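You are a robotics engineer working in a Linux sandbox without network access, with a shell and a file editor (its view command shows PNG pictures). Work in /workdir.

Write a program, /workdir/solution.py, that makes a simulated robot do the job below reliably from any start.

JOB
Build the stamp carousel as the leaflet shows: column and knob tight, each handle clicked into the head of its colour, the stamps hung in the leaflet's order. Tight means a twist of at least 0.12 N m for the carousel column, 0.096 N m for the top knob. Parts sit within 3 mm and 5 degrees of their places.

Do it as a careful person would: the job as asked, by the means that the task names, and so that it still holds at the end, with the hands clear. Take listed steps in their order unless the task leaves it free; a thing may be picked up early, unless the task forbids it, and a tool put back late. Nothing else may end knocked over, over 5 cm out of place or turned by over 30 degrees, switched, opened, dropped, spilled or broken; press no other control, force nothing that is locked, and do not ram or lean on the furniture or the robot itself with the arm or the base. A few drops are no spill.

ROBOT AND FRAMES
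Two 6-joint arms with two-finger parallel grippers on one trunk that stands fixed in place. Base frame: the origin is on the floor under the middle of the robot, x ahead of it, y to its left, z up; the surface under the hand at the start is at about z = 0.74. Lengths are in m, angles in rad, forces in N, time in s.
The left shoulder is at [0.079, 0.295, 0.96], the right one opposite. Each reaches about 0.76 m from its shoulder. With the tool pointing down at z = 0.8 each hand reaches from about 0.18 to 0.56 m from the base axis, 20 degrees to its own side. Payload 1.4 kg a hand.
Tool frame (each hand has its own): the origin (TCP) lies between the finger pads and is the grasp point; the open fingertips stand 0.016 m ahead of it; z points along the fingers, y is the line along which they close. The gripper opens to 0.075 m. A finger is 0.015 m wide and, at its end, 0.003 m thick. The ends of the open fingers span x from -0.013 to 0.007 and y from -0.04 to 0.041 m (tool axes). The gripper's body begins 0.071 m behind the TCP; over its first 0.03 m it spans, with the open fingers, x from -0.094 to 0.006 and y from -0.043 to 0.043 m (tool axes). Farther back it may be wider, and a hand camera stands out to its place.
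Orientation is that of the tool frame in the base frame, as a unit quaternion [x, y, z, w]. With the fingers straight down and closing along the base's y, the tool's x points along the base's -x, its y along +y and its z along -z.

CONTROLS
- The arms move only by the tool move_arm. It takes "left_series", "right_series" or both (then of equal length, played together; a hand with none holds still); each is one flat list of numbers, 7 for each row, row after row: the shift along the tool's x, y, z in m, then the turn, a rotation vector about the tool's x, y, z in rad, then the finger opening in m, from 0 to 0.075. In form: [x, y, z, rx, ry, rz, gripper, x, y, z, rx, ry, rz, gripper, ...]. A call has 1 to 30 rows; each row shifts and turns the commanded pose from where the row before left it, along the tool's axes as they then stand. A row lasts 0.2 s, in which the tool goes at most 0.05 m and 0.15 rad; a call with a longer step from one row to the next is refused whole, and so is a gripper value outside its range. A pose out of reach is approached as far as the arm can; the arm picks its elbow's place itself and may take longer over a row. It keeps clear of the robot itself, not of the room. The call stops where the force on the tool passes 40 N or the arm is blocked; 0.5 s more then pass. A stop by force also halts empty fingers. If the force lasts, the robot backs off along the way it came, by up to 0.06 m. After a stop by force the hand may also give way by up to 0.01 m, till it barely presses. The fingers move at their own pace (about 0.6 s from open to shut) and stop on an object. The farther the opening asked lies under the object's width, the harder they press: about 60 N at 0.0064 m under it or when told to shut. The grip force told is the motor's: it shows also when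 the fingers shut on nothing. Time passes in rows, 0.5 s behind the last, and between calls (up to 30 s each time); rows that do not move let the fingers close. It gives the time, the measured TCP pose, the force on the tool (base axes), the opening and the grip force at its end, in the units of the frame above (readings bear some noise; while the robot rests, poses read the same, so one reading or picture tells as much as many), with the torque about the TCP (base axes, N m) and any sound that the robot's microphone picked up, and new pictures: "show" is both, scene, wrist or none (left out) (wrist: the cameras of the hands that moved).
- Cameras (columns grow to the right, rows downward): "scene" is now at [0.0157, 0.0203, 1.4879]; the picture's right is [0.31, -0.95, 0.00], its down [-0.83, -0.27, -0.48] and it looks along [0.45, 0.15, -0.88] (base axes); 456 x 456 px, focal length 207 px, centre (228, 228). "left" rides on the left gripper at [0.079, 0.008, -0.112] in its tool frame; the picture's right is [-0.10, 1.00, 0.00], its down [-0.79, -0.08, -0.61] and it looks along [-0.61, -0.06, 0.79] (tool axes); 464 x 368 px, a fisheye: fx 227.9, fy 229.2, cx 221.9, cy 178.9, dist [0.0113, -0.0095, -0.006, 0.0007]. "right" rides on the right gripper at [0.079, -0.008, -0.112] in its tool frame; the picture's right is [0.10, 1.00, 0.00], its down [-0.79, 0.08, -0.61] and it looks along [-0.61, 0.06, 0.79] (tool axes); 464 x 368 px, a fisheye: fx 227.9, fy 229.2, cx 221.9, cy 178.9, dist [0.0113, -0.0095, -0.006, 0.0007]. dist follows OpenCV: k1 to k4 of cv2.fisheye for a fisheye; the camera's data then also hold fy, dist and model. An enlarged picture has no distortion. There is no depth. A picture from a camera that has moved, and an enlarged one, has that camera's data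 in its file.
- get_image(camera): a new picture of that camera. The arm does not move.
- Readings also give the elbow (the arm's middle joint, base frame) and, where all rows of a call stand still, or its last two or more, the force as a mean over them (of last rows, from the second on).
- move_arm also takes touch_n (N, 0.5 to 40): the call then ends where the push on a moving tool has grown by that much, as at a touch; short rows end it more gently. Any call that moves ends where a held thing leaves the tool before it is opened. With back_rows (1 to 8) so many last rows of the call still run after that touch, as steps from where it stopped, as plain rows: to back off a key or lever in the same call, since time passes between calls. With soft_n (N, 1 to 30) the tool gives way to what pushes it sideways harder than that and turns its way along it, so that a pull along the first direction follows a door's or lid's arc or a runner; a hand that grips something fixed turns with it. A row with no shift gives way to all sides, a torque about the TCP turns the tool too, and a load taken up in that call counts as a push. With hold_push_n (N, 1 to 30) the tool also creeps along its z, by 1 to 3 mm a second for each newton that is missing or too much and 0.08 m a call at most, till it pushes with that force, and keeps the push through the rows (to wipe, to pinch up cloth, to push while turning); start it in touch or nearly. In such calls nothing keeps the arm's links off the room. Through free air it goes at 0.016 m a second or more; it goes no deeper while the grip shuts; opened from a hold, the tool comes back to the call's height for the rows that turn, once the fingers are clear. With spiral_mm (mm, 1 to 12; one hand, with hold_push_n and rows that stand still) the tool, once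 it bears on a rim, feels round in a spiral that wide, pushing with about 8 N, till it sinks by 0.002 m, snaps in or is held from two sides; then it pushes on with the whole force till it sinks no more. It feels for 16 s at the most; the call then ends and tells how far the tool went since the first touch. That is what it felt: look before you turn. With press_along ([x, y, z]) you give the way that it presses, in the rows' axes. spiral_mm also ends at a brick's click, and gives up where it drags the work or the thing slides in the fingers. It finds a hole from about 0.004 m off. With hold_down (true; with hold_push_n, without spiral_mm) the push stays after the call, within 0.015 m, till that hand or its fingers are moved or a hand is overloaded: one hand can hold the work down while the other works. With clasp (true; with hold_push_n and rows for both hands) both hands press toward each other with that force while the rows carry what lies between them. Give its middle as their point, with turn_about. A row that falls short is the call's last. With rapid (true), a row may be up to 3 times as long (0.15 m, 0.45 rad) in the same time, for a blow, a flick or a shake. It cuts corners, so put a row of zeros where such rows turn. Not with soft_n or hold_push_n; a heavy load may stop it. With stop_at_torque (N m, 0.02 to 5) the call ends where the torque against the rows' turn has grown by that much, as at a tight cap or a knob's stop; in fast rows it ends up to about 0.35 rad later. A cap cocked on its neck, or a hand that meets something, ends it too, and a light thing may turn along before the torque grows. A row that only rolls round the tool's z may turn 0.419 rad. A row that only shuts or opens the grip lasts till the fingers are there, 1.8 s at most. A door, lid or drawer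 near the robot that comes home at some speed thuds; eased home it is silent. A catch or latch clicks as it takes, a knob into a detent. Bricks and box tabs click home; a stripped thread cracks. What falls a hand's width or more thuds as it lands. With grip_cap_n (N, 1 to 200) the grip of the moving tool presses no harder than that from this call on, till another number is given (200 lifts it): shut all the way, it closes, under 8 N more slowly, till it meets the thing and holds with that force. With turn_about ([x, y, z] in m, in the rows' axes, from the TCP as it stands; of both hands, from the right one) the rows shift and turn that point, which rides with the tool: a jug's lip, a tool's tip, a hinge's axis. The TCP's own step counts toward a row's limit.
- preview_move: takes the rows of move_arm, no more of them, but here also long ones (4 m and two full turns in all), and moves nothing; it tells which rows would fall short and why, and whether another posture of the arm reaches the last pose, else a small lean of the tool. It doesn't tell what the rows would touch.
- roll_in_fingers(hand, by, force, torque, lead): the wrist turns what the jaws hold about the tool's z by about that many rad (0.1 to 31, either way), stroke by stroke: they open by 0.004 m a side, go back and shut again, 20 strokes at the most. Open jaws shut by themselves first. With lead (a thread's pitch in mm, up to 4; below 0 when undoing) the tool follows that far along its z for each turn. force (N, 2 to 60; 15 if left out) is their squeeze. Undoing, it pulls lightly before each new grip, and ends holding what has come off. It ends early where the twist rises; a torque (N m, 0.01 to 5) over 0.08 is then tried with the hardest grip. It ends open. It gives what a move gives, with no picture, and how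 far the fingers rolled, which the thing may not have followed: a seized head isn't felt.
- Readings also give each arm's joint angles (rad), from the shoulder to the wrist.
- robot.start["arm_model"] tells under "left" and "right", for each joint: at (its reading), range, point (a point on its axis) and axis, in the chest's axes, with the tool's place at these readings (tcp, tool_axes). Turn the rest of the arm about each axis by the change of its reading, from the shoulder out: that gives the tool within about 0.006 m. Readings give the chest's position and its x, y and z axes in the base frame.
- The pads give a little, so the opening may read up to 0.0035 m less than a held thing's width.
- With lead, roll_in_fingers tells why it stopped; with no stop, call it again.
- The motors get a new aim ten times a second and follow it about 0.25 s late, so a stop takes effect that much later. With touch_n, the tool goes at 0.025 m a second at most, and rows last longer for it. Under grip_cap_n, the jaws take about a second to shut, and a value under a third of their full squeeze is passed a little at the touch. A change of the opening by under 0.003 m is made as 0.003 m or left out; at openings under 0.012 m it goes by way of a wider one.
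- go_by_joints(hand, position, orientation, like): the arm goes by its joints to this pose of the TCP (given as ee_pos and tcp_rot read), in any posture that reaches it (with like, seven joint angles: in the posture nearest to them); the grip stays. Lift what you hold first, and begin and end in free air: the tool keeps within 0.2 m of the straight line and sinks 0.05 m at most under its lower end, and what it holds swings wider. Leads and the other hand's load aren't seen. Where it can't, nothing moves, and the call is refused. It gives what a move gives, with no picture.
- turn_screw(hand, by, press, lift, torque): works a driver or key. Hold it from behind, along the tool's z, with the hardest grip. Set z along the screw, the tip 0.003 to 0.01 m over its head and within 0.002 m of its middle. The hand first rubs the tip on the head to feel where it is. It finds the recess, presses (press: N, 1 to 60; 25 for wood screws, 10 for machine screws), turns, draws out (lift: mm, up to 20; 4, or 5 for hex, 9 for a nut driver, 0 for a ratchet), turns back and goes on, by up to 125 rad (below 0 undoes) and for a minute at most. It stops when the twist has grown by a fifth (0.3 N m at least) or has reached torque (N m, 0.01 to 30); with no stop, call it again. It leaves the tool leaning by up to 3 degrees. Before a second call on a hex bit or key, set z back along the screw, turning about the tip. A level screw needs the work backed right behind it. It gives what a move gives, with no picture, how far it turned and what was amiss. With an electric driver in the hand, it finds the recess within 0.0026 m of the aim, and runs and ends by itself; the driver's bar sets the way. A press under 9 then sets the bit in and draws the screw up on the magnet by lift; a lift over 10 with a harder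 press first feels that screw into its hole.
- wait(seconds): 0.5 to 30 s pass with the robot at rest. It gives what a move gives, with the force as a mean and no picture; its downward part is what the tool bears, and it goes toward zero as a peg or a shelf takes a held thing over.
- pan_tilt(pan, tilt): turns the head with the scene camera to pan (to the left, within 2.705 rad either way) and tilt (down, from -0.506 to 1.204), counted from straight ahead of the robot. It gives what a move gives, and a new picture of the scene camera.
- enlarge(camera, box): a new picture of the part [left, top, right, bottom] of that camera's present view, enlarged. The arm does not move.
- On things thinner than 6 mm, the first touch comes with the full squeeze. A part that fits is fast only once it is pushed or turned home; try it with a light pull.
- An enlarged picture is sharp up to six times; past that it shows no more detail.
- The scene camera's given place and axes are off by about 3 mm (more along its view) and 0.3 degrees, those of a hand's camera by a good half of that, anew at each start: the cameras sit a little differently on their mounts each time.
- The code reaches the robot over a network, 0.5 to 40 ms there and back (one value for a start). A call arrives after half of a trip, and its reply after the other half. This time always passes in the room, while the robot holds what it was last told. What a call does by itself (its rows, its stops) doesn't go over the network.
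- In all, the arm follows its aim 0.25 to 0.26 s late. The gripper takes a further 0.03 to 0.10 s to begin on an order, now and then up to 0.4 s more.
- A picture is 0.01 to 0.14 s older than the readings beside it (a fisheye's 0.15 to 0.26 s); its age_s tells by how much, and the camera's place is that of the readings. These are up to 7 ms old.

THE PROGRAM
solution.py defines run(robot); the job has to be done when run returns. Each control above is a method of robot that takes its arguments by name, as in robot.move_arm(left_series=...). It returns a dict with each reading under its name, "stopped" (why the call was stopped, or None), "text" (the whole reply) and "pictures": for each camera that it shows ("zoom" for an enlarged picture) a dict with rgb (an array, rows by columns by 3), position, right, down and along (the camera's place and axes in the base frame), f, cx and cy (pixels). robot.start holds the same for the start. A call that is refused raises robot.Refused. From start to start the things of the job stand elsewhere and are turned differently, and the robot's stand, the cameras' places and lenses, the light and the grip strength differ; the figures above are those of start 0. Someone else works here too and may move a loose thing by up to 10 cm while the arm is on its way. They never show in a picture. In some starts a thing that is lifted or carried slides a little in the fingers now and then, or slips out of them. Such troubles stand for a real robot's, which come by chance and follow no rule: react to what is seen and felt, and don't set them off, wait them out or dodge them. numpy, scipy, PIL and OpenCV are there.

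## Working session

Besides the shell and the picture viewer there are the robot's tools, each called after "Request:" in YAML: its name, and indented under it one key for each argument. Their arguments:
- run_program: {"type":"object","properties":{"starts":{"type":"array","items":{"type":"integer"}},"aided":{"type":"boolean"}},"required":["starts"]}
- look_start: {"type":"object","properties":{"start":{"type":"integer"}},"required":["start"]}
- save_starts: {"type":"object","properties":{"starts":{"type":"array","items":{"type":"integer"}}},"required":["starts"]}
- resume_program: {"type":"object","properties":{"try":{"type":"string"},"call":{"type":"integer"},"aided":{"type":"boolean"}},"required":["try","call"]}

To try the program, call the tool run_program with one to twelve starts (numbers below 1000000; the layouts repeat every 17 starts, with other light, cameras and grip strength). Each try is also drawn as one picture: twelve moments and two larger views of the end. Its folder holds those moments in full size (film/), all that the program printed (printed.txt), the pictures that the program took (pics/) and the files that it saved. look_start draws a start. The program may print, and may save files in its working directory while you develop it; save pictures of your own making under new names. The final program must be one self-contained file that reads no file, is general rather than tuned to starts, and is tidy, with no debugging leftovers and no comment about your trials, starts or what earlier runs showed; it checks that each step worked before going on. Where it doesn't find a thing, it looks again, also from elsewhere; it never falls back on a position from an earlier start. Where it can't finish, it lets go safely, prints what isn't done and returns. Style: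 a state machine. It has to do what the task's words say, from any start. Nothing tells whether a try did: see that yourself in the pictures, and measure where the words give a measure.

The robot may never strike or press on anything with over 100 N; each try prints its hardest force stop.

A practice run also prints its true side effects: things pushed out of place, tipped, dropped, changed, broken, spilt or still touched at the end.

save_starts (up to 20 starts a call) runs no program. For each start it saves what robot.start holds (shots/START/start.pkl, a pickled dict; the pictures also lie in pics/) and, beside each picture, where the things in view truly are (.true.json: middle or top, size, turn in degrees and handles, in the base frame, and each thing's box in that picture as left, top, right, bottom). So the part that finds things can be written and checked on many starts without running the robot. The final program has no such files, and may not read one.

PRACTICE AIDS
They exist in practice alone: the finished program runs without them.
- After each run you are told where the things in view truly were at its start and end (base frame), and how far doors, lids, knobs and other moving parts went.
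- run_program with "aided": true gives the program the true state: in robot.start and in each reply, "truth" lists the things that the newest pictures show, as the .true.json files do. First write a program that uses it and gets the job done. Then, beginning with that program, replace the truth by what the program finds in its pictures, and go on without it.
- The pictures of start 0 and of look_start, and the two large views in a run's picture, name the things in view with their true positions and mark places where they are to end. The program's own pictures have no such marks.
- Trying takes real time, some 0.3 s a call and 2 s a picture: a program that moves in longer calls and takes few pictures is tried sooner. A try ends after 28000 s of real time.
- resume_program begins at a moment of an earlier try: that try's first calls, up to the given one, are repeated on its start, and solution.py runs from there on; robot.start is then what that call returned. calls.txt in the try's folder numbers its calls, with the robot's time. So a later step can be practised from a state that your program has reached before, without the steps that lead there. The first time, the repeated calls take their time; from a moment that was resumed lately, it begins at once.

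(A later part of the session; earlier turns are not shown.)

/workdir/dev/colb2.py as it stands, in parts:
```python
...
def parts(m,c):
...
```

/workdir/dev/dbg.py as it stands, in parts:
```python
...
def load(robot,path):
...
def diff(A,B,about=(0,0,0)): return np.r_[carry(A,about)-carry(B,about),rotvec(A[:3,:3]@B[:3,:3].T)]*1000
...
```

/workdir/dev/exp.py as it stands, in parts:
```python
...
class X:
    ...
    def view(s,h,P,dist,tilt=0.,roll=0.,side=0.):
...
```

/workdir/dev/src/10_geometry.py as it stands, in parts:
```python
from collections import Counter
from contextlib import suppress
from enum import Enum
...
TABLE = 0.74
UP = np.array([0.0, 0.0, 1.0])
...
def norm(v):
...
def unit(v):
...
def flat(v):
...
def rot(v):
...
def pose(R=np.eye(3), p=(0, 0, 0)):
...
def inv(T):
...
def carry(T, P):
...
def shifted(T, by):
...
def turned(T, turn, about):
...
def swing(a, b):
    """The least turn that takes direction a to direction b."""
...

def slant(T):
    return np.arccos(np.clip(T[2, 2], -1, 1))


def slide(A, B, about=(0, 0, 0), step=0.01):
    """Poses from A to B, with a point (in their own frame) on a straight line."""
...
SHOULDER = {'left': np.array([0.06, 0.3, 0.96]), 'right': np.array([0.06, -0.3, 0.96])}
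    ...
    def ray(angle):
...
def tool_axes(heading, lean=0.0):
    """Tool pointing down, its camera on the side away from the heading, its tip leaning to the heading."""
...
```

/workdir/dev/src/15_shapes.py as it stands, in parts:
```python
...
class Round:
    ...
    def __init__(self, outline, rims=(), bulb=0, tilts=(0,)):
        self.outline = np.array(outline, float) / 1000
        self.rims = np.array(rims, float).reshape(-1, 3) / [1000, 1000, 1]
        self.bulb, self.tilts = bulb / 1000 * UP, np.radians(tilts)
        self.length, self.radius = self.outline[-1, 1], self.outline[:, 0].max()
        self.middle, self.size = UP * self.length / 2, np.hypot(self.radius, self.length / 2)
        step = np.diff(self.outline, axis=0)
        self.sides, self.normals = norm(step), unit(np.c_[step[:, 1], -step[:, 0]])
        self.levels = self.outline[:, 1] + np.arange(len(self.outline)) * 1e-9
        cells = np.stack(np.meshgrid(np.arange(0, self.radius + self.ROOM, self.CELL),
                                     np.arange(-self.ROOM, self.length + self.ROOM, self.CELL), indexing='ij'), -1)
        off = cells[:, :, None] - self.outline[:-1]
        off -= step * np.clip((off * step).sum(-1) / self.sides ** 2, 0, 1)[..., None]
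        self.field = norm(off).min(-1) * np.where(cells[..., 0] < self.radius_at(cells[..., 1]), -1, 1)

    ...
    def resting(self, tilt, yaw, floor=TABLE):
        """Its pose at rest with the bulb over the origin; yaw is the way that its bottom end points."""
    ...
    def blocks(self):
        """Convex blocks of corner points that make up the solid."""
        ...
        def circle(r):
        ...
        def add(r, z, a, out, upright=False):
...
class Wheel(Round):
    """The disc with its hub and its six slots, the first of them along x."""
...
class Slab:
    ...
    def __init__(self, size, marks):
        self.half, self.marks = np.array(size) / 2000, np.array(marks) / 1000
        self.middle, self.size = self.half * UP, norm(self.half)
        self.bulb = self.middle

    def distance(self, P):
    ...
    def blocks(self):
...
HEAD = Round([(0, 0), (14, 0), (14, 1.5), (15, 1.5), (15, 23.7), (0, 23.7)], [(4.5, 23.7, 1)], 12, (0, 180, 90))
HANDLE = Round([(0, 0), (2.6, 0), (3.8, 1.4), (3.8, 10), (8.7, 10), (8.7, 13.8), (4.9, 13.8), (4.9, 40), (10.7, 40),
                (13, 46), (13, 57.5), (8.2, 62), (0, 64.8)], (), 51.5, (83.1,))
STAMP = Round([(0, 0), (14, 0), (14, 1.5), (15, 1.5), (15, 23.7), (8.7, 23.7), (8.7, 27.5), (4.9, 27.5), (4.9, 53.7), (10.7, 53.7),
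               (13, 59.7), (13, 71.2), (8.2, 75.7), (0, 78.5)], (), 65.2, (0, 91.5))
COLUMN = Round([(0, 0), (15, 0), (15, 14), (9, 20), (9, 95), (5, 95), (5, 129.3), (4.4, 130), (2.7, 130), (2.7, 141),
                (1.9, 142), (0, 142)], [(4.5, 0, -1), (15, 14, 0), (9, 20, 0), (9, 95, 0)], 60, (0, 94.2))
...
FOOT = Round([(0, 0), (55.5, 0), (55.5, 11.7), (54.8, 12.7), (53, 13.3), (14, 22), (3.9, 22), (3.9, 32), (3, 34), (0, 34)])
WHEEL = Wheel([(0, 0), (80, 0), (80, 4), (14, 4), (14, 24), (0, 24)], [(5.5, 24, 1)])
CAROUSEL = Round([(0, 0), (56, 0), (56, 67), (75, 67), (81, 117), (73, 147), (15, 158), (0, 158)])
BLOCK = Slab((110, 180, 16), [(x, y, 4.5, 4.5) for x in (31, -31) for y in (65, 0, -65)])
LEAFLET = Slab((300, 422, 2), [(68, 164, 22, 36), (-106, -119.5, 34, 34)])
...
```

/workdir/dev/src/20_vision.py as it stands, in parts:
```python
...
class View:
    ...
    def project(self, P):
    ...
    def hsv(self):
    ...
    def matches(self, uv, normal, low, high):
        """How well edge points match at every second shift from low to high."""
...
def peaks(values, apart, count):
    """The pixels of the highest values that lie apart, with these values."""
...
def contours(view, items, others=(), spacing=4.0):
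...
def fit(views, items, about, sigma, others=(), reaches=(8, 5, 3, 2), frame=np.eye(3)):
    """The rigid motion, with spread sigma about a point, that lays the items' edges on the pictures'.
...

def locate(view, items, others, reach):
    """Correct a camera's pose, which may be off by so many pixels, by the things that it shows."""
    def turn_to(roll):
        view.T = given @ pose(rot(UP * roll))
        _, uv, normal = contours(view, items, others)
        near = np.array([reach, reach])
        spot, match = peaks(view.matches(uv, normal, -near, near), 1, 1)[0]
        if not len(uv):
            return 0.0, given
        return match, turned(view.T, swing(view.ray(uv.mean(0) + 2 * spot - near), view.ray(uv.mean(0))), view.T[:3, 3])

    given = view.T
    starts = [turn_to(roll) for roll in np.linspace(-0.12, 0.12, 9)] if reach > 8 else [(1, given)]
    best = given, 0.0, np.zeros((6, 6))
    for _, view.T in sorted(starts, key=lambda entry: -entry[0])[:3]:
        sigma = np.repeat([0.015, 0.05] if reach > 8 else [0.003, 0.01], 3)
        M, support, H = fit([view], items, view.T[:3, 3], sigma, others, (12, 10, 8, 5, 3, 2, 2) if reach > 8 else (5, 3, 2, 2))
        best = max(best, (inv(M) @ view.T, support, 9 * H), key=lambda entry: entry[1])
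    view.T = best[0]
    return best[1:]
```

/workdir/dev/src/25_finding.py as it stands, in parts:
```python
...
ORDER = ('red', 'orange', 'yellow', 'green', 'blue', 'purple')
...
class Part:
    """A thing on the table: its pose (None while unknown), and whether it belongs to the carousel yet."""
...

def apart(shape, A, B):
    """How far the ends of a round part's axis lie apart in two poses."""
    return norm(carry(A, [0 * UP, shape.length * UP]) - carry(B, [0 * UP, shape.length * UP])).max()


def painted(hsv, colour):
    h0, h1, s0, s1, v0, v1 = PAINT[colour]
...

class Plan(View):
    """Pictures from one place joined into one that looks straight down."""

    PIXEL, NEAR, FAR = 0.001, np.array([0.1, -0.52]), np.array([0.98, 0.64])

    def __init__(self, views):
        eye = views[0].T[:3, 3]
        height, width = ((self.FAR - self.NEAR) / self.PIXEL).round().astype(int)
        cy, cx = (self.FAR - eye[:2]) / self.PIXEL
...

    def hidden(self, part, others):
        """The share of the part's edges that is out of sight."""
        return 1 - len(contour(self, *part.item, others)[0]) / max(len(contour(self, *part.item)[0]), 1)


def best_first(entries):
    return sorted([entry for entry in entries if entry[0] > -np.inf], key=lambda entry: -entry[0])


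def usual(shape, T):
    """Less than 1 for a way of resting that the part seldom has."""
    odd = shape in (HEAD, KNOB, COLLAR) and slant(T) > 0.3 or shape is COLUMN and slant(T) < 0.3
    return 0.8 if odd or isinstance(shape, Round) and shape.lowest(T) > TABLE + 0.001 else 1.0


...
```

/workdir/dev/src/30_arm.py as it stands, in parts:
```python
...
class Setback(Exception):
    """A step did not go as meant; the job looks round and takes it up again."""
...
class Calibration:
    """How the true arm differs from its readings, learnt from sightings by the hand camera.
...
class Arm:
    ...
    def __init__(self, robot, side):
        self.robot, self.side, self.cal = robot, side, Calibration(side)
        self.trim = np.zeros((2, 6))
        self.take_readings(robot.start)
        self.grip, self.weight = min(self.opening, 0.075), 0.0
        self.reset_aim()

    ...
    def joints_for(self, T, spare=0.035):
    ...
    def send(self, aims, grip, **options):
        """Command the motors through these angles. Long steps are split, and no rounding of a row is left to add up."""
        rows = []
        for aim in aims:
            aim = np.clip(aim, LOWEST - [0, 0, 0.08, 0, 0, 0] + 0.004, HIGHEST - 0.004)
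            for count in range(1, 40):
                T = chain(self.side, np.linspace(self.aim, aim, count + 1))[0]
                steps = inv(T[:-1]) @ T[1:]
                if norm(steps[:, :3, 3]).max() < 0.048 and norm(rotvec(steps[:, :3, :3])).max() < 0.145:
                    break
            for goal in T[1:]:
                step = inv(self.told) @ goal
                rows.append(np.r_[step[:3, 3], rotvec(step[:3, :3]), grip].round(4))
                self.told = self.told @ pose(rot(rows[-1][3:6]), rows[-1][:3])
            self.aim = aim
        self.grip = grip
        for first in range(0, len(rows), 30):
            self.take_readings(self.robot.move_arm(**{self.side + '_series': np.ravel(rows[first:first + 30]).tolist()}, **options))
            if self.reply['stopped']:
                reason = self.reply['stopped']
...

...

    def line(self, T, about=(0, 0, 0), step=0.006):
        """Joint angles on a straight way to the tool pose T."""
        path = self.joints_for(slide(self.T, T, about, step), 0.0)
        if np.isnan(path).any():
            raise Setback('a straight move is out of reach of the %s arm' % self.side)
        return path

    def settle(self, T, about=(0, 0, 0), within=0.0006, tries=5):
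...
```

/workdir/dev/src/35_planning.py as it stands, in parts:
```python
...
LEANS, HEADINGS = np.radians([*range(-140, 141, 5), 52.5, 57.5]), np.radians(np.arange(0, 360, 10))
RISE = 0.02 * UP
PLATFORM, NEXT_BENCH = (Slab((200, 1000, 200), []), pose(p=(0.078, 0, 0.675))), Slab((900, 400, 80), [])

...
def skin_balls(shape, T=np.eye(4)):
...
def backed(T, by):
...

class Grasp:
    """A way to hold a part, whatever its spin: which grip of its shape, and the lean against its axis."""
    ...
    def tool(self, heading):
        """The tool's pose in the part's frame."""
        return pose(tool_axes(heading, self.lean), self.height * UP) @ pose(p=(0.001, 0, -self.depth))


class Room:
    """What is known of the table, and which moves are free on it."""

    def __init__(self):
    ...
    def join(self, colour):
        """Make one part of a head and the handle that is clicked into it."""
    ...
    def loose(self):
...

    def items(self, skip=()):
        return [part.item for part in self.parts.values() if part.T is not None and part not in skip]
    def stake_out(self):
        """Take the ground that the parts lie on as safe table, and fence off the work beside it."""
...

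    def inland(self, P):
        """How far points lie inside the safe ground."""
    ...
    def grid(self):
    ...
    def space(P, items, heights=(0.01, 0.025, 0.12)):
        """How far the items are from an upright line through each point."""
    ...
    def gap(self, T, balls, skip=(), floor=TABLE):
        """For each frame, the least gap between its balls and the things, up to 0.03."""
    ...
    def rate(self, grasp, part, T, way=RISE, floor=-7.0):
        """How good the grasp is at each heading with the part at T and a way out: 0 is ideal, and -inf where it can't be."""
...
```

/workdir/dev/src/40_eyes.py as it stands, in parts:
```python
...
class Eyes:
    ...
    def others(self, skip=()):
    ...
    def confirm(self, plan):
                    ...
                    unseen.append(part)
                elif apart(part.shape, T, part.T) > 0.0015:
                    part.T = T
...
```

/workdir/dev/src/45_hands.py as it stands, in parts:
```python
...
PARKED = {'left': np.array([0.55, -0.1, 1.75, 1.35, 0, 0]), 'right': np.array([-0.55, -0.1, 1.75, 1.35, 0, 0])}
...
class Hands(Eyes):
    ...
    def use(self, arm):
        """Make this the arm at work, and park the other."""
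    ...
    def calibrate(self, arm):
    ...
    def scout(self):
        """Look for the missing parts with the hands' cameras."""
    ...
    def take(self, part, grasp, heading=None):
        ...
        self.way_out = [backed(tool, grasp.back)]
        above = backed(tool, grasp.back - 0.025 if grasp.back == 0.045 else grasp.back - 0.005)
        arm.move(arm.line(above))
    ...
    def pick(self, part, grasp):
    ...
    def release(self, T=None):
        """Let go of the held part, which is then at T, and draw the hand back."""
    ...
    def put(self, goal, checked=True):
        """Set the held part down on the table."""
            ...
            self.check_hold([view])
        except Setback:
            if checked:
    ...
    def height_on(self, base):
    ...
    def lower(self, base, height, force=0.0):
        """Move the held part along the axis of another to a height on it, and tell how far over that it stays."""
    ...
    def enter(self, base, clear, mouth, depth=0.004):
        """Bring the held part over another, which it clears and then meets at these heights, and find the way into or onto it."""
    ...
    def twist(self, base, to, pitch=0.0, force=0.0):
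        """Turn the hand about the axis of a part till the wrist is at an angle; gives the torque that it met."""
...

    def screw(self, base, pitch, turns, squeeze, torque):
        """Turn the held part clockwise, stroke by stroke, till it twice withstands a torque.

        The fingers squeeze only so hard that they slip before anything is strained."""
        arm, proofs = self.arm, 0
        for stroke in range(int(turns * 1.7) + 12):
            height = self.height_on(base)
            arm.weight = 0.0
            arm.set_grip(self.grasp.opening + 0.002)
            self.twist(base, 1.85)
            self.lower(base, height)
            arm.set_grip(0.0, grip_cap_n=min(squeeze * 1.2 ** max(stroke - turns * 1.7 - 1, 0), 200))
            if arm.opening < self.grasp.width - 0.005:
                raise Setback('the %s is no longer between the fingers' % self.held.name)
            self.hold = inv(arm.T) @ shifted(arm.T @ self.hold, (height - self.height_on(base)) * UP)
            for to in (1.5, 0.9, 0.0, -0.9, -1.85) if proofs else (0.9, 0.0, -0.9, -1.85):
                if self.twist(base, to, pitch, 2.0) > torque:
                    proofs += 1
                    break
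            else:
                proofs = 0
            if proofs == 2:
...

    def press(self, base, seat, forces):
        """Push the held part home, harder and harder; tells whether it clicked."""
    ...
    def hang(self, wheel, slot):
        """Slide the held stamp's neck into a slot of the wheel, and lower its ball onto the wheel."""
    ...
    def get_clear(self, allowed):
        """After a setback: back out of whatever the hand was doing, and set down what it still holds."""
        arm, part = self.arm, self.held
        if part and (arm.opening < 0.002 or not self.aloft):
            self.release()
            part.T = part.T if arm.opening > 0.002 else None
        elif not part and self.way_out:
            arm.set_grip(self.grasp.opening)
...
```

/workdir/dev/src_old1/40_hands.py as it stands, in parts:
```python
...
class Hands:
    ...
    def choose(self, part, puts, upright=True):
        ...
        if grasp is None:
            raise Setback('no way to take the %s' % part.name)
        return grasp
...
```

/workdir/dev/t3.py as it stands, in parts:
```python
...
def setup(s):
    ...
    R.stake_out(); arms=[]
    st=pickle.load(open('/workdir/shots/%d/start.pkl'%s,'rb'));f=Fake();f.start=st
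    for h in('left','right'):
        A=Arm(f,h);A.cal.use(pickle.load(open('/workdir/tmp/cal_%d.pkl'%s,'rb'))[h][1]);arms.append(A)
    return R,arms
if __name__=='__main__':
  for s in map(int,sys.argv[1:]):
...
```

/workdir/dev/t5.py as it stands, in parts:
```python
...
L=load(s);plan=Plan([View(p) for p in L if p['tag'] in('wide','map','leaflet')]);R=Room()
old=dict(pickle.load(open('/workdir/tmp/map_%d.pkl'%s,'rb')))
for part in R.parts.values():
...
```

```bash
cd /workdir/dev; python3 - <<'EOF'
def sub(p,*pairs):
    s=open(p).read()
    for a,b in pairs:
        assert s.count(a)==1,(p,a,s.count(a))
        s=s.replace(a,b)
    open(p,'w').write(s)
s=open('src/45_hands.py').read()
a=s.index('    def screw(');b=s.index('    def press(')
s=s[:a]+'''    def screw(self, base, pitch, turns, squeeze, torque):
        """Turn the held part clockwise, stroke by stroke, till it withstands a torque at three more angles of the wrist.

        The fingers squeeze only so hard that they slip before anything is strained."""
        arm, proofs, strokes = self.arm, 0, int(1.7 * turns) + 2
        for stroke in range(strokes + 16):
            start, *stops = ((1.85, 0.9, 0.0, -0.9, -1.85), (-1.0, -1.3), (0.2, -0.1), (1.4, 1.1))[proofs]
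            height, arm.weight = self.height_on(base), 0.0
            arm.set_grip(self.grasp.opening + 0.002, grip_cap_n=200)
            self.twist(base, start)
            self.lower(base, height)
            arm.set_grip(0.0, grip_cap_n=min(squeeze * 1.2 ** max(stroke - strokes - proofs, 0), 200))
            if arm.opening < self.grasp.width - 0.005:
                raise Setback('the %s is no longer between the fingers' % self.held.name)
            self.hold = inv(arm.T) @ shifted(arm.T @ self.hold, (height - self.height_on(base)) * UP)
            proofs = proofs + 1 if any(self.twist(base, stop, pitch, 2.0) > torque for stop in stops) else 0
            if proofs == 4:
                return
        raise Setback('the %s does not get tight' % self.held.name)

'''+s[b:]
open('src/45_hands.py','w').write(s)
sub('src/45_hands.py',
 ("above = backed(tool, grasp.back - 0.025 if grasp.back == 0.045 else grasp.back - 0.005)","above = backed(tool, grasp.back - 0.025)"),
 ('''        if part and (arm.opening < 0.002 or not self.aloft):
            self.release()
            part.T = part.T if arm.opening > 0.002 else None
''','''        if part and self.aloft and arm.opening < 0.002:
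            self.release()
            part.T = None
        elif part and not self.aloft:
            self.release()
'''))
sub('src/30_arm.py',
 ("self.grip, self.weight = min(self.opening, 0.075), 0.0","self.grip, self.weight, self.clicked = min(self.opening, 0.075), 0.0, False"),
 ('''            if self.reply['stopped']:''','''            self.clicked |= any(word in str(self.reply.get('heard')) for word in ('snap', 'click'))
            if self.reply['stopped']:'''),
 ('''    def line(self, T, about=(0, 0, 0), step=0.006):
        """Joint angles on a straight way to the tool pose T."""
        path = self.joints_for(slide(self.T, T, about, step), 0.0)
        if np.isnan(path).any():
            raise Setback('a straight move is out of reach of the %s arm' % self.side)
        return path
''','''    def line(self, T, about=(0, 0, 0), step=0.006, partly=False):
        """Joint angles on a straight way to the tool pose T, or on as much of it as is in reach."""
        path = self.joints_for(slide(self.T, T, about, step), 0.0)
        reached = ~np.isnan(path).any(1)
        if not (partly or reached.all()):
            raise Setback('a straight move is out of reach of the %s arm' % self.side)
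        return path[reached] if reached.any() else self.a[None]
'''))
s=open('src/20_vision.py').read()
a=s.index('def locate(')
s=s[:a]+'''def locate(view, items, others, reach):
    """How well and how firmly the things in a picture fix its camera's pose, and that pose.

    The given pose may be off by reach pixels; by a few only if that is 0."""
    def turn_to(roll):
        view.T = given @ pose(rot(UP * roll))
        _, uv, normal = contours(view, items, others)
        near = np.array([reach, reach])
        spot, match = peaks(view.matches(uv, normal, -near, near), 1, 1)[0]
        if not len(uv):
            return 0.0, given
        return match, turned(view.T, swing(view.ray(uv.mean(0) + 2 * spot - near), view.ray(uv.mean(0))), view.T[:3, 3])

    given, found = view.T, []
    starts = best_first([turn_to(roll) for roll in np.linspace(-0.12, 0.12, 9)])[:3] if reach else [(1, given)]
    for _, view.T in starts:
        sigma = np.repeat([0.015, 0.05] if reach else [0.002, 0.008], 3)
        M, support, H = fit([view], items, view.T[:3, 3], sigma, others, (12, 10, 8, 5, 3, 2, 2) if reach else (5, 3, 2, 2))
        found.append((support, 9 * H, inv(M) @ view.T))
    view.T = given
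    return best_first(found)[0]
'''
open('src/20_vision.py','w').write(s)
s=open('src/25_finding.py').read()
a=s.index('def best_first(');b=s.index('def usual(')
bf=s[a:b];s=s[:a]+s[b:]
a=s.index('def apart(');b=s.index('class Plan(')
s=s[:a]+'''def apart(shape, A, B):
    """How far a part is in one pose from where it is in another."""
    return norm(carry(A, shape.ends) - carry(B, shape.ends)).max()


'''+s[b:]
s=s.replace('''    def hidden(self''','''    def shows_bulb(self, part, T):
        """Whether the part's colour shows where its bulb would be."""
        u, v = self.project(carry(T, part.shape.bulb)).round().astype(int)
        return painted(self.hsv[v - 9:v + 10, u - 9:u + 10], part.colour).sum() > 120

    def hidden(self''')
open('src/25_finding.py','w').write(s)
sub('src/10_geometry.py',('def slant(T):',bf+'''def beside(P, a, b):
    """How far points are from the stretch between a and b, seen from above."""
    P, way = flat(P - a), flat(b - a)
    return norm(P - np.clip(P @ way / max(way @ way, 1e-9), 0, 1)[..., None] * way)


def slant(T):'''))
sub('src/15_shapes.py',
 ("        step = np.diff(self.outline, axis=0)\n","        self.ends = np.array([0 * UP, self.length * UP])\n        step = np.diff(self.outline, axis=0)\n"),
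 ("        self.bulb = self.middle\n","        self.bulb, self.ends = self.middle, np.array([-self.half, self.half])\n"))
sub('src/35_planning.py',
 ('''    def items(self''','''    def missing(self):
        return [part for part in self.parts.values() if part.T is None]

    def items(self'''),
 ('''class Grasp:''','''def hanging(wheel, slot, out=HANG, up=0.0):
    """The pose of a stamp at a slot of the wheel, so far from its middle and so far over its rest."""
    return wheel.T @ pose(rot(UP * slot * np.pi / 3)) @ pose(p=(out, 0, Wheel.THICK - 0.0537 + up))


def way_off(wheel, slot):
    return (hanging(wheel, slot, 0.1, 0.011) - hanging(wheel, slot))[:3, 3]


class Grasp:'''),
 ("RISE = 0.02 * UP\n","RISE, HANG = 0.02 * UP, 0.0586\n"))
sub('src/40_eyes.py',("elif apart(part.shape, T, part.T) > 0.0015:","elif apart(part.shape, T, part.T) > 0.0015 or part.shape is WHEEL:"))
EOF
cat > src/50_job.py <<'EOF'
# ---------------------------------------------------------------- the job

State = Enum('State', 'LOOK CALIBRATE CHOOSE CLEAR_SITE SLIDE_FOOT MOUNT TIGHTEN JOIN PRESS HANG RECOVER END')

# For the parts of the stand, in the leaflet's order: what each goes onto, the heights on that at which it is clear,
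# meets it and is home, and the leans with which it may be held.
MOUNTS = {'column': ('foot', 0.042, 0.0343, 0.022, [0]), 'wheel': ('column', 0.149, 0.13, 0.095, range(-30, 41, 10)),
          'collar': ('column', 0.149, 0.13, 0.119, range(-20, 41, 10)), 'knob': ('column', 0.15, 0.142, 0.13, [0])}

# For the threaded parts: pitch, turns, and the squeeze at which the fingers slip a good way over the torque asked for.
THREADS = {'column': (0.00125, 4, 50), 'knob': (0.001, 6, 16)}
PROOF_TORQUE = 0.18

# The heights on a head at which a handle is clear of it, meets it and is home.
PEG_CLEAR, PEG_MEETS, PEG_HOME = 0.031, 0.0237, 0.0137
JOIN_LEANS, HANG_LEANS = np.radians([50, 52.5, 55, 57.5, 60]), np.radians(range(-40, 51, 10))


class Job(Hands):
    """The state machine. Each state does one step, checks it and gives the next state; a setback leads to RECOVER."""

    MOST_STEPS, MOST_SETBACKS = 140, 7

    def __init__(self, robot):
        super().__init__(robot)
        self.left, self.part, self.colour = self.arms[0], None, None
        self.site, self.tight, self.first_slot = None, set(), None
        self.moves, self.setbacks = Counter(), Counter()

    def run(self):
        state = State.LOOK
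        for _ in range(4 * self.MOST_STEPS):
            try:
                state = getattr(self, 'on_' + state.name.lower())()
            except (Setback, self.robot.Refused) as trouble:
                print('Setback:', trouble)
                self.setbacks[self.undone()[0] if self.undone() else None] += 1
                state = State.RECOVER if max(self.setbacks.values()) < self.MOST_SETBACKS + 4 else State.END
            if state is State.END:
                break
        self.let_go()
        print('Not done: ' + ', '.join(self.undone()) if self.undone() else 'The stamp carousel is built.')

    def undone(self):
        """The names of the parts that are not in their places yet, in the leaflet's order."""
        names = [*MOUNTS, *(colour + ' stamp' for colour in ORDER)]
        return [name for name in names if name not in self.room.parts or not self.room[name].built
                or name in THREADS and name not in self.tight]

    def let_go(self):
        """Leave the hands empty and clear of the work, as far as that can be."""
        with suppress(Setback, self.robot.Refused):
            if self.held:
                T = self.arm.T @ self.hold
                room = self.room.gap(shifted(T, -np.arange(0, 0.3, 0.003)[:, None] * UP), skin_balls(self.held.shape), [self.held])
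                self.arm.follow(self.arm.line(shifted(self.arm.T, -0.003 * np.argmax(room < 0.001) * UP), partly=True))
                self.release()
            self.use(None)

    # choosing places

    def site_costs(self, P):
        """How much trouble it is to build at each point."""
        room, foot = self.room, self.room['foot'].place
        out = flat(P - SHOULDER['left'])
        cost = 4 * norm(flat(P - foot)) + 8 * np.maximum(0.26 - P[:, 1], 0) + 40 * np.maximum(np.abs(norm(out) - 0.335) - 0.035, 0)
        for part in room.loose():
            if part.shape is not WHEEL:
                way = np.min([norm(flat(P + t * (foot - P) - end)) for t in np.linspace(0, 1, 9) for end in carry(part.T, part.shape.ends)], 0)
                near = np.minimum(norm(flat(P - part.place)), norm(flat(P + 0.06 * unit(out) - part.place)))
                cost += np.maximum(way < 0.08, (part.shape is not COLUMN) * np.clip((0.16 - near) / 0.04, 0, 1))
        heavy = [room['wheel'].item, room['block'].item]
        on_way = np.min([room.space(flat(P + t * (foot - P)), heavy, [0.002]) for t in np.linspace(0, 1, 9)], 0)
        lacks = [min(0.066, room.space(flat(foot), heavy, [0.002]) - 0.001) - on_way,
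                 0.13 - room.space(P, [room['leaflet'].item, *room.fences]),
                 min(0.06, room.inland(foot)) - room.inland(P), norm(out) - 0.41]
        return cost + sum((lack > 0) * (5 + 300 * lack) for lack in lacks)

    def ghost(self):
        return CAROUSEL, pose(p=self.site + TABLE * UP)

    def allowed(self, P, clear=0.14):
        """Whether parts may be put at these points: off the foot's way, and neither under nor behind the carousel."""
        if self.site is None:
            return np.ones(len(P), bool)
        return ((beside(P, self.room['foot'].place, self.site) > 0.1) & (norm(P - self.site) > clear)
                & ((beside(P, self.site, 1.25 * self.site) > 0.1) | (clear < 0.14)))

    def in_the_way(self):
        """The loose parts that lie on the foot's way, or that could hardly be taken once the carousel stands."""
        room, found = self.room, []
        sliding = norm(flat(room['foot'].place - self.site)) > 0.012
        for part in room.loose():
            distance = norm(flat(part.place - self.site))
            if part.shape is WHEEL or distance > 0.3 and not sliding:
                continue
            if sliding and beside(carry(part.T, part.shape.skin), room['foot'].place, self.site).min() < 0.067:
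                found.append(part)
            elif part.shape is not COLUMN and distance < 0.25 and self.moves[part] < 2:
                with room.fenced(self.ghost()):
                    grasps = room.grasps(self.arms, part, part.T, LEANS[::2])
                if distance < 0.11 or not grasps or grasps[0][0] < -1.6:
                    found.append(part)
        return found

    def plan_shift(self, part, picks, places, least=-np.inf):
        """The best pair of a rated grasp and a rated place for a part, after its merit."""
        best = least, None, None
        for value, T in places if picks else ():
            if value + (picks[0][0] - 0.4) / 2 > best[0]:
                merit, grasp = self.room.match(picks, part, T, 2 * (best[0] - value))
                if grasp:
                    best = value + merit / 2, grasp, T
        return best

    def shift(self, part, grasp, T):
        self.moves[part] += 1
        self.pick(part, grasp)
        self.put(T)

    def improve(self, part, worth, least):
        """Move a part to, or toward, a place where its worth is more than least; tells whether it did."""
        room, tilt = self.room, part.shape.tilts[0]
        picks = room.grasps(self.arms, part, part.T)
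        places = room.places(part, tilt, worth, lambda P: self.allowed(P, 0.1 if part.shape is COLUMN else 0.14))
        best = self.plan_shift(part, picks, places, least)
        if best[0] < -4.5 and places and places[0][0] > best[0] + 2:
            puts = best_first([entry for _, T in places[:3] for entry in room.grasps(self.arms, part, T)])
            for tilt in {0.0, part.shape.tilts[-1]} & set(part.shape.tilts):
                usable = [entry for entry in puts if entry[1].suits(part.shape.resting(tilt, 0))][:10]
                stops = room.places(part, tilt, lambda: room.match(usable, part, part.T)[0] / 2 + places[0][0] - 1, self.allowed)
                best = max(best, self.plan_shift(part, picks, stops, best[0]), key=lambda entry: entry[0])
        if best[1]:
            self.shift(part, *best[1:])
        return bool(best[1])

    def ready(self, part, puts):
        """The best of these rated grasps with which to take a part; None if it was moved to a better place instead."""
        if not puts:
            raise Setback('no way to put the %s in its place' % part.name)
        merit, grasp = self.room.match(puts, part, part.T)
        least = merit + 0.3 + self.moves[part] / 2
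        if least < puts[0][0] - 1.0 and self.improve(part, lambda: self.room.match(puts[:8], part, part.T)[0], least):
            return None
        if grasp is None:
            raise Setback('no way to take the %s' % part.name)
        return grasp

    def hangs(self, colour):
        """The slot for a stamp, and the rated grasps with which it can be hung there."""
        wheel, stamp = self.room['wheel'], self.room.parts.get(colour + ' stamp') or Part(colour, STAMP, colour)
        if self.first_slot is None:
            out = flat(wheel.place - SHOULDER['left']) @ wheel.T[:3, :3]
            self.first_slot = round(np.arctan2(out[1], out[0]) * 3 / np.pi)
        slot = self.first_slot + ORDER.index(colour)
        return slot, self.room.grasps(self.arms, stamp, hanging(wheel, slot), HANG_LEANS, way_off(wheel, slot))

    def joins(self, head, handle):
        return self.room.grasps(self.arms, handle, head.T @ pose(p=PEG_HOME * UP), JOIN_LEANS)

    # the states

    def on_look(self):
        self.survey()
        if self.room.ground is None:
            if sum(part.T is None for part in self.room.parts.values()) > 4:
                raise Setback('too little of the kit is to be seen')
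            self.room.stake_out()
        if not all(arm.cal.sightings for arm in self.arms):
            return State.CALIBRATE
        if self.room.missing():
            self.scout()
        return State.CHOOSE

    def on_calibrate(self):
        for arm in self.arms[::-1]:
            if not arm.cal.sightings:
                self.calibrate(arm)
            if not arm.cal.sightings:
                raise Setback('the %s hand cannot tell where it is' % arm.side)
        return State.LOOK if self.room.missing() else State.CHOOSE

    def on_choose(self):
        room, undone = self.room, self.undone()
        if not undone or self.setbacks[undone[0]] >= self.MOST_SETBACKS:
            return State.END
        name, self.colour = undone[0], undone[0].split()[0]
        needed = [part for part in room.missing() if part.name.startswith(self.colour) or part.shape in (FOOT, WHEEL, BLOCK, LEAFLET)]
        if needed:
            raise Setback('the %s is nowhere to be seen' % needed[0].name)
        if name == 'column' and not room[name].built:
            if self.site is None:
                P = np.vstack([flat(room['foot'].place), room.grid()])
                self.site = P[np.argmin(self.site_costs(P) + 0.3 * (np.arange(len(P)) > 0))]
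            if self.in_the_way():
                return State.CLEAR_SITE
            if norm(flat(room['foot'].place - self.site)) > 0.012:
                return State.SLIDE_FOOT
        if name in room.parts:
            self.part = room[name]
            return State.HANG if name not in MOUNTS else State.TIGHTEN if self.part.built else State.MOUNT
        head, handle = room[self.colour + ' head'], room[self.colour + ' handle']
        return State.PRESS if apart(HANDLE, handle.T, head.T @ pose(p=PEG_HOME * UP)) < 0.009 else State.JOIN

    def on_clear_site(self):
        room, best = self.room, (-np.inf, None)
        for part in sorted(self.in_the_way(), key=lambda part: (part.shape is COLUMN, self.moves[part])):
            picks = room.grasps(self.arms, part, part.T)
            leans = JOIN_LEANS[::2] if part.shape is HANDLE else [0.0]
            later = [(0.0, Grasp(arm, part.shape, 0, lean)) for arm in self.arms[:1 + (part.shape in (HEAD, HANDLE))] for lean in leans]
            plain = [(-1.0, Grasp(arm, part.shape, 0, lean + (part.shape is HANDLE) * np.pi / 2)) for arm in self.arms for lean in (0, 0.5, -0.5)]
            with room.fenced(self.ghost()):
                places = room.places(part, part.shape.tilts[0], lambda: room.match(later + plain, part, part.T)[0], self.allowed)
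            best = max(best, (*self.plan_shift(part, picks, places), part), key=lambda entry: entry[0])
            if best[0] > -2.5:
                break
        if best[1]:
            self.shift(best[3], *best[1:3])
        elif not self.improve(part, lambda: room.match(later, part, part.T)[0], -np.inf):
            raise Setback('no way to clear a place for the carousel')
        return State.LOOK

    def on_slide_foot(self):
        room, foot = self.room, self.room['foot']
        stops = [shifted(foot.T, t * flat(self.site - foot.place)) for t in (0, 0.5, 1)]
        grasps = [Grasp(self.left, FOOT, 0, lean) for lean in np.radians(range(-20, 56, 5))]
        merits = np.array([np.min([room.rate(grasp, foot, T) for T in stops], 0) for grasp in grasps])
        if merits.max() == -np.inf:
            raise Setback('no way to slide the foot')
        k, heading = np.unravel_index(merits.argmax(), merits.shape)
        self.drag(foot, grasps[k], heading, self.site)
        return State.LOOK

    def on_mount(self):
        room, part = self.room, self.part
        base, clear, mouth, seat, leans = MOUNTS[part.name]
        base = room[base]
        grasp = self.ready(part, room.grasps([self.left], part, base.T @ pose(p=seat * UP), np.radians(leans), (clear - seat) * UP))
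        if grasp is None:
            return State.LOOK
        self.pick(part, grasp)
        self.enter(base, clear, mouth)
        part.built = True
        if part.name in THREADS:
            self.lower(base, mouth - 0.008, 3.0)
            return State.TIGHTEN
        home = any(self.lower(base, seat - 0.001, force) < 0.0035 for force in (1, 3, 5, 8))
        self.release(seated(self.arm.T @ self.hold, base, seat))
        if self.sight(part, [self.look()]) < 0.5 and not home:
            raise Setback('the %s is not home' % part.name)
        return State.LOOK

    def on_tighten(self):
        part, (base, _, _, seat, _) = self.part, MOUNTS[self.part.name]
        base = self.room[base]
        if self.held is not part:
            self.take(part, Grasp(self.left, part.shape, 0, 0.0))
        self.screw(base, *THREADS[part.name], PROOF_TORQUE)
        self.tight.add(part.name)
        self.release(seated(self.arm.T @ self.hold, base, seat))
        return State.LOOK

    def on_join(self):
        room = self.room
        head, handle = room[self.colour + ' head'], room[self.colour + ' handle']
        hangs, stamp = self.hangs(self.colour)[1][:6], Part('', STAMP, self.colour)
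        picks = {(grasp.arm, grasp.grip, grasp.lean): merit for merit, grasp in room.grasps(self.arms, handle, handle.T, JOIN_LEANS)}

        def worth():
            joins = [merit + max(picks.get((grasp.arm, grasp.grip, grasp.lean), -2.2), -2.2) for merit, grasp in self.joins(head, handle)]
            return max(joins, default=-np.inf) + max(room.match(hangs, stamp, head.T)[0] - hangs[0][0], -2.6)

        if not hangs:
            raise Setback('no way to hang the %s stamp' % self.colour)
        least = worth() + 0.5 + self.moves[head] / 2 if slant(head.T) < 0.2 and head.T[2, 3] < TABLE + 0.003 else -np.inf
        if least < -3.5 and self.improve(head, worth, least):
            return State.LOOK
        grasp = self.ready(handle, self.joins(head, handle))
        if grasp is None:
            return State.LOOK
        self.pick(handle, grasp)
        self.arm.clicked = False
        self.enter(head, PEG_CLEAR, PEG_MEETS)
        clicked = self.press(head, PEG_HOME, (2, 7, 11, 14, 17))
        self.release(head.T @ pose(p=(PEG_HOME if clicked else PEG_HOME + 0.002) * UP))
        if clicked:
            room.join(self.colour)
        return State.LOOK

    def on_press(self):
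        room = self.room
        head, handle = room[self.colour + ' head'], room[self.colour + ' handle']
        grasps = room.grasps(self.arms, handle, handle.T, np.radians(range(-30, 41, 10)))
        if not grasps:
            raise Setback('no way to press the %s home' % handle.name)
        self.take(handle, grasps[0][1])
        self.arm.clicked = False
        home = self.press(head, PEG_HOME, (6, 12, 17, 22, 27, 32))
        self.release(head.T @ pose(p=PEG_HOME * UP))
        if not home and self.setbacks[self.colour + ' stamp'] < 2:
            raise Setback('the %s did not click' % handle.name)
        room.join(self.colour)
        return State.LOOK

    def on_hang(self):
        stamp, wheel = self.part, self.room['wheel']
        slot, puts = self.hangs(self.colour)
        grasp = self.ready(stamp, puts)
        if grasp is None:
            return State.LOOK
        self.pick(stamp, grasp)
        self.hang(wheel, slot)
        stamp.built = True
        return State.LOOK

    def on_recover(self):
        if self.arm:
            self.get_clear(self.allowed)
        if not self.room['column'].built:
            self.site = None
        return State.LOOK


def seated(T, base, height):
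    """The pose, upright on the axis of a part and at a height on it, that is turned as T is."""
    return pose(rot(UP * np.arctan2(T[1, 0], T[0, 0])), carry(base.T, height * UP))


def run(robot):
    Job(robot).run()
EOF
python3 - <<'EOF'
def sub(p,*pairs):
    s=open(p).read()
    for a,b in pairs:
        assert s.count(a)==1,(p,a,s.count(a))
        s=s.replace(a,b)
    open(p,'w').write(s)
sub('/workdir/dev/src/35_planning.py',
 ('''    def inland(self''','''    @contextmanager
    def fenced(self, item):
        """Plan as if one more thing stood on the table."""
        self.fences.append(item)
        yield
        self.fences.pop()

    def inland(self'''),
 ('''        return pose(tool_axes(heading, self.lean), self.height * UP) @ pose(p=(0.001, 0, -self.depth))
''','''        return pose(tool_axes(heading, self.lean), self.height * UP) @ pose(p=(0.001, 0, -self.depth))

    def suits(self, T):
        """Whether the tool can point down steeply enough with the part at T."""
        return (T @ self.tool(HEADINGS))[:, 2, 2].min() < -0.5
'''))
sub('/workdir/dev/src/10_geometry.py',("import suppress","import contextmanager, suppress"))
EOF
cat > dev_tmp.txt <<'EOF'
EOF
rm dev_tmp.txt
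cat > fake.py <<'EOF'
"""offline kinematic run of the job: perfect execution, no pictures"""
from lib import *
import lib,pickle,sys,time
from dv import *
np.set_printoptions(precision=2,suppress=True,linewidth=200)
class Ref(Exception): pass
class FR:
    Refused=Ref
    def __init__(s,st): s.start=st
    def go_by_joints(s,**k): raise Ref()
class FA(Arm):
    def follow(self,path,grip=None,force=(0,0,0),dwell=2,**o):
        path=np.array(path);assert not np.isnan(path).any()
        self._a=path[-1];self.grip=self.grip if grip is None else grip;self.opening=self.grip or self.opening
        if force[2]<-10: self.clicked=True
        return np.zeros(6),np.zeros(6)
    a=property(lambda s:s._a)
    def set_grip(self,o,**k): self.grip=o;self.opening=o or self.job.grasp.width-.0015
    def settle(self,*a,**k): return True
class FJ(Job):
    def __init__(s,k):
        st=pickle.load(open('/workdir/shots/%d/start.pkl'%k,'rb'));lib.Arm=FA;super().__init__(FR(st));s.k=k;s.log=[];s.worst=0
        C=pickle.load(open('/workdir/tmp/cal_%d.pkl'%k,'rb'))
        for A in s.arms:
            A._a=PARKED[A.side];A.job=s;x=Calibration.USUAL.copy();o=C[A.side][1];x[:6]=o[:6];x[12:18]=o[12:18];A.cal.use(x);A.cal.sightings=[1]
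        for n,T in pickle.load(open('/workdir/tmp/map_%d.pkl'%k,'rb')): s.room[n].T=T
    def survey(s):
        s.use(None)
        if DRAW: frames.append(picture(s))
    def look(s,*a): s.others()
    def enlarged(s,*a): pass
    def sight(s,*a): return 1
    def check_hold(s,*a): return 1
    def screw(s,base,*a):
        s.twist(base,1.85);s.twist(base,-1.85)
    def take(s,part,g,h=None):
        m=s.room.rate(g,part,part.T).max();s.log.append('%s[%s%d %d %.1f'%(short(part.name),g.arm.side[0].upper(),g.grip,round(np.degrees(g.lean)),m));s.worst=min(s.worst,m);super().take(part,g,h)
    def spun(s,goal,way=RISE):
        m=s.room.rate(s.grasp,s.held,goal,way).max();s.worst=min(s.worst,m)
        s.log[-1]+=' %.1f]%s'%(m,{'put':'>%.0f,%.0f'%tuple(goal[:2,3]*100),'enter':'IN','hang':'HANG'}[sys._getframe(1).f_code.co_name]);return super().spun(goal,way)
    def drag(s,part,g,h,site):
        d=norm(flat(site-part.place));super().drag(part,g,h,site);s.log[-1]+=']drag%.0f'%(d*100)
def short(n):
    w=n.split();return n if len(w)==1 else w[0][0]+{'head':'H','handle':'h','stamp':'S'}[w[1]]
COLS=dict(red=(220,0,0),orange=(255,130,0),yellow=(220,200,0),green=(0,160,0),blue=(0,80,255),purple=(150,0,200),brass=(150,120,0),wood=(200,170,120),black=(0,0,0),grey=(120,120,120),steel=(0,170,170),paper=(220,220,220))
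def picture(J):
    im=np.full((330,480,3),255,np.uint8);f=lambda P:np.stack([(0.6-P[...,1])*500,(0.8-P[...,0])*500],-1).astype(np.int32)
    for p in sorted([p for p in J.room.parts.values() if p.T is not None],key=lambda p:p.T[2,3]):
        for b in p.shape.blocks(): cv2.fillConvexPoly(im,cv2.convexHull(f(carry(p.T,b))),COLS[p.colour])
    if J.room.ground is not None: cv2.rectangle(im,*map(tuple,f(J.room.ground)),(0,0,0))
    if J.site is not None: cv2.circle(im,tuple(f(J.site)),40,(255,0,0))
    cv2.putText(im,'%d: %s'%(J.k,J.log[-1] if J.log else ''),(5,20),0,.6,(0,0,0),2);return im
DRAW=1;frames=[]
if __name__=='__main__':
    for k in map(int,sys.argv[1:]):
        t=time.time();J=FJ(k);J.MOST_SETBACKS=2;frames.clear();J.run()
        print('##',k,'%.0fs'%(time.time()-t),'site',J.site,'n',len(J.log),'worst %.1f'%J.worst,'\n  ',' '.join(J.log),flush=True)
        pickle.dump(frames,open('/workdir/tmp/fr_%d.pkl'%k,'wb'))
EOF
python3 build.py; python3 fake.py 0
```

```text
Setback: no free way for the left arm
Setback: no free way for the left arm
Not done: yellow stamp, green stamp, blue stamp, purple stamp
## 0 31s site [0.35 0.32 0.  ] n 16 worst -0.8 
   foot[L0 0 -0.7]drag9 column[L1 -55 -0.6 -0.6]>41,20 column[L0 0 -0.3 -0.1]IN wheel[L0 0 -0.4 -0.1]IN collar[L0 0 -0.5 -0.1]IN knob[R0 40 -0.3 -0.1]>38,11 knob[L0 0 -0.1 -0.2]IN rh[L1 60 -0.8 -0.6]IN rS[L0 10 -0.1 -0.2]HANG oh[R0 -85 -0.1 -0.2]>35,5 oh[R0 60 -0.3 -0.3]IN oS[L0 0 -0.1 -0.1]HANG yh[L0 105 -0.2 -0.2]>35,5 yh[R0 60 -0.3 -0.4]IN yS[L0 0 -0.1 -0.2]HANG -0.1]>38,11 yS[L0 0 -0.1 -0.2]HANG -0.1]>38,11
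```

```bash
cd /workdir; ls dev dev/src; wc -l dev/src/*.py
```

```text
dev:
__pycache__
build.py
calb.py
colb.py
colb2.py
dbg.py
ds.py
dv.py
exp.py
fake.py
fr.py
hand.py
kin.py
kin0.py
lay.py
lib.py
pl.py
rect.py
shapefit.py
shapes.py
src
src_old1
t.py
t2.py
t3.py
t4.py
t5.py
vis.py

dev/src:
10_geometry.py
15_shapes.py
20_vision.py
25_finding.py
30_arm.py
35_planning.py
40_eyes.py
45_hands.py
50_job.py
   201 dev/src/10_geometry.py
   187 dev/src/15_shapes.py
   259 dev/src/20_vision.py
   175 dev/src/25_finding.py
   225 dev/src/30_arm.py
   244 dev/src/35_planning.py
   151 dev/src/40_eyes.py
   299 dev/src/45_hands.py
   330 dev/src/50_job.py
  2071 total
```

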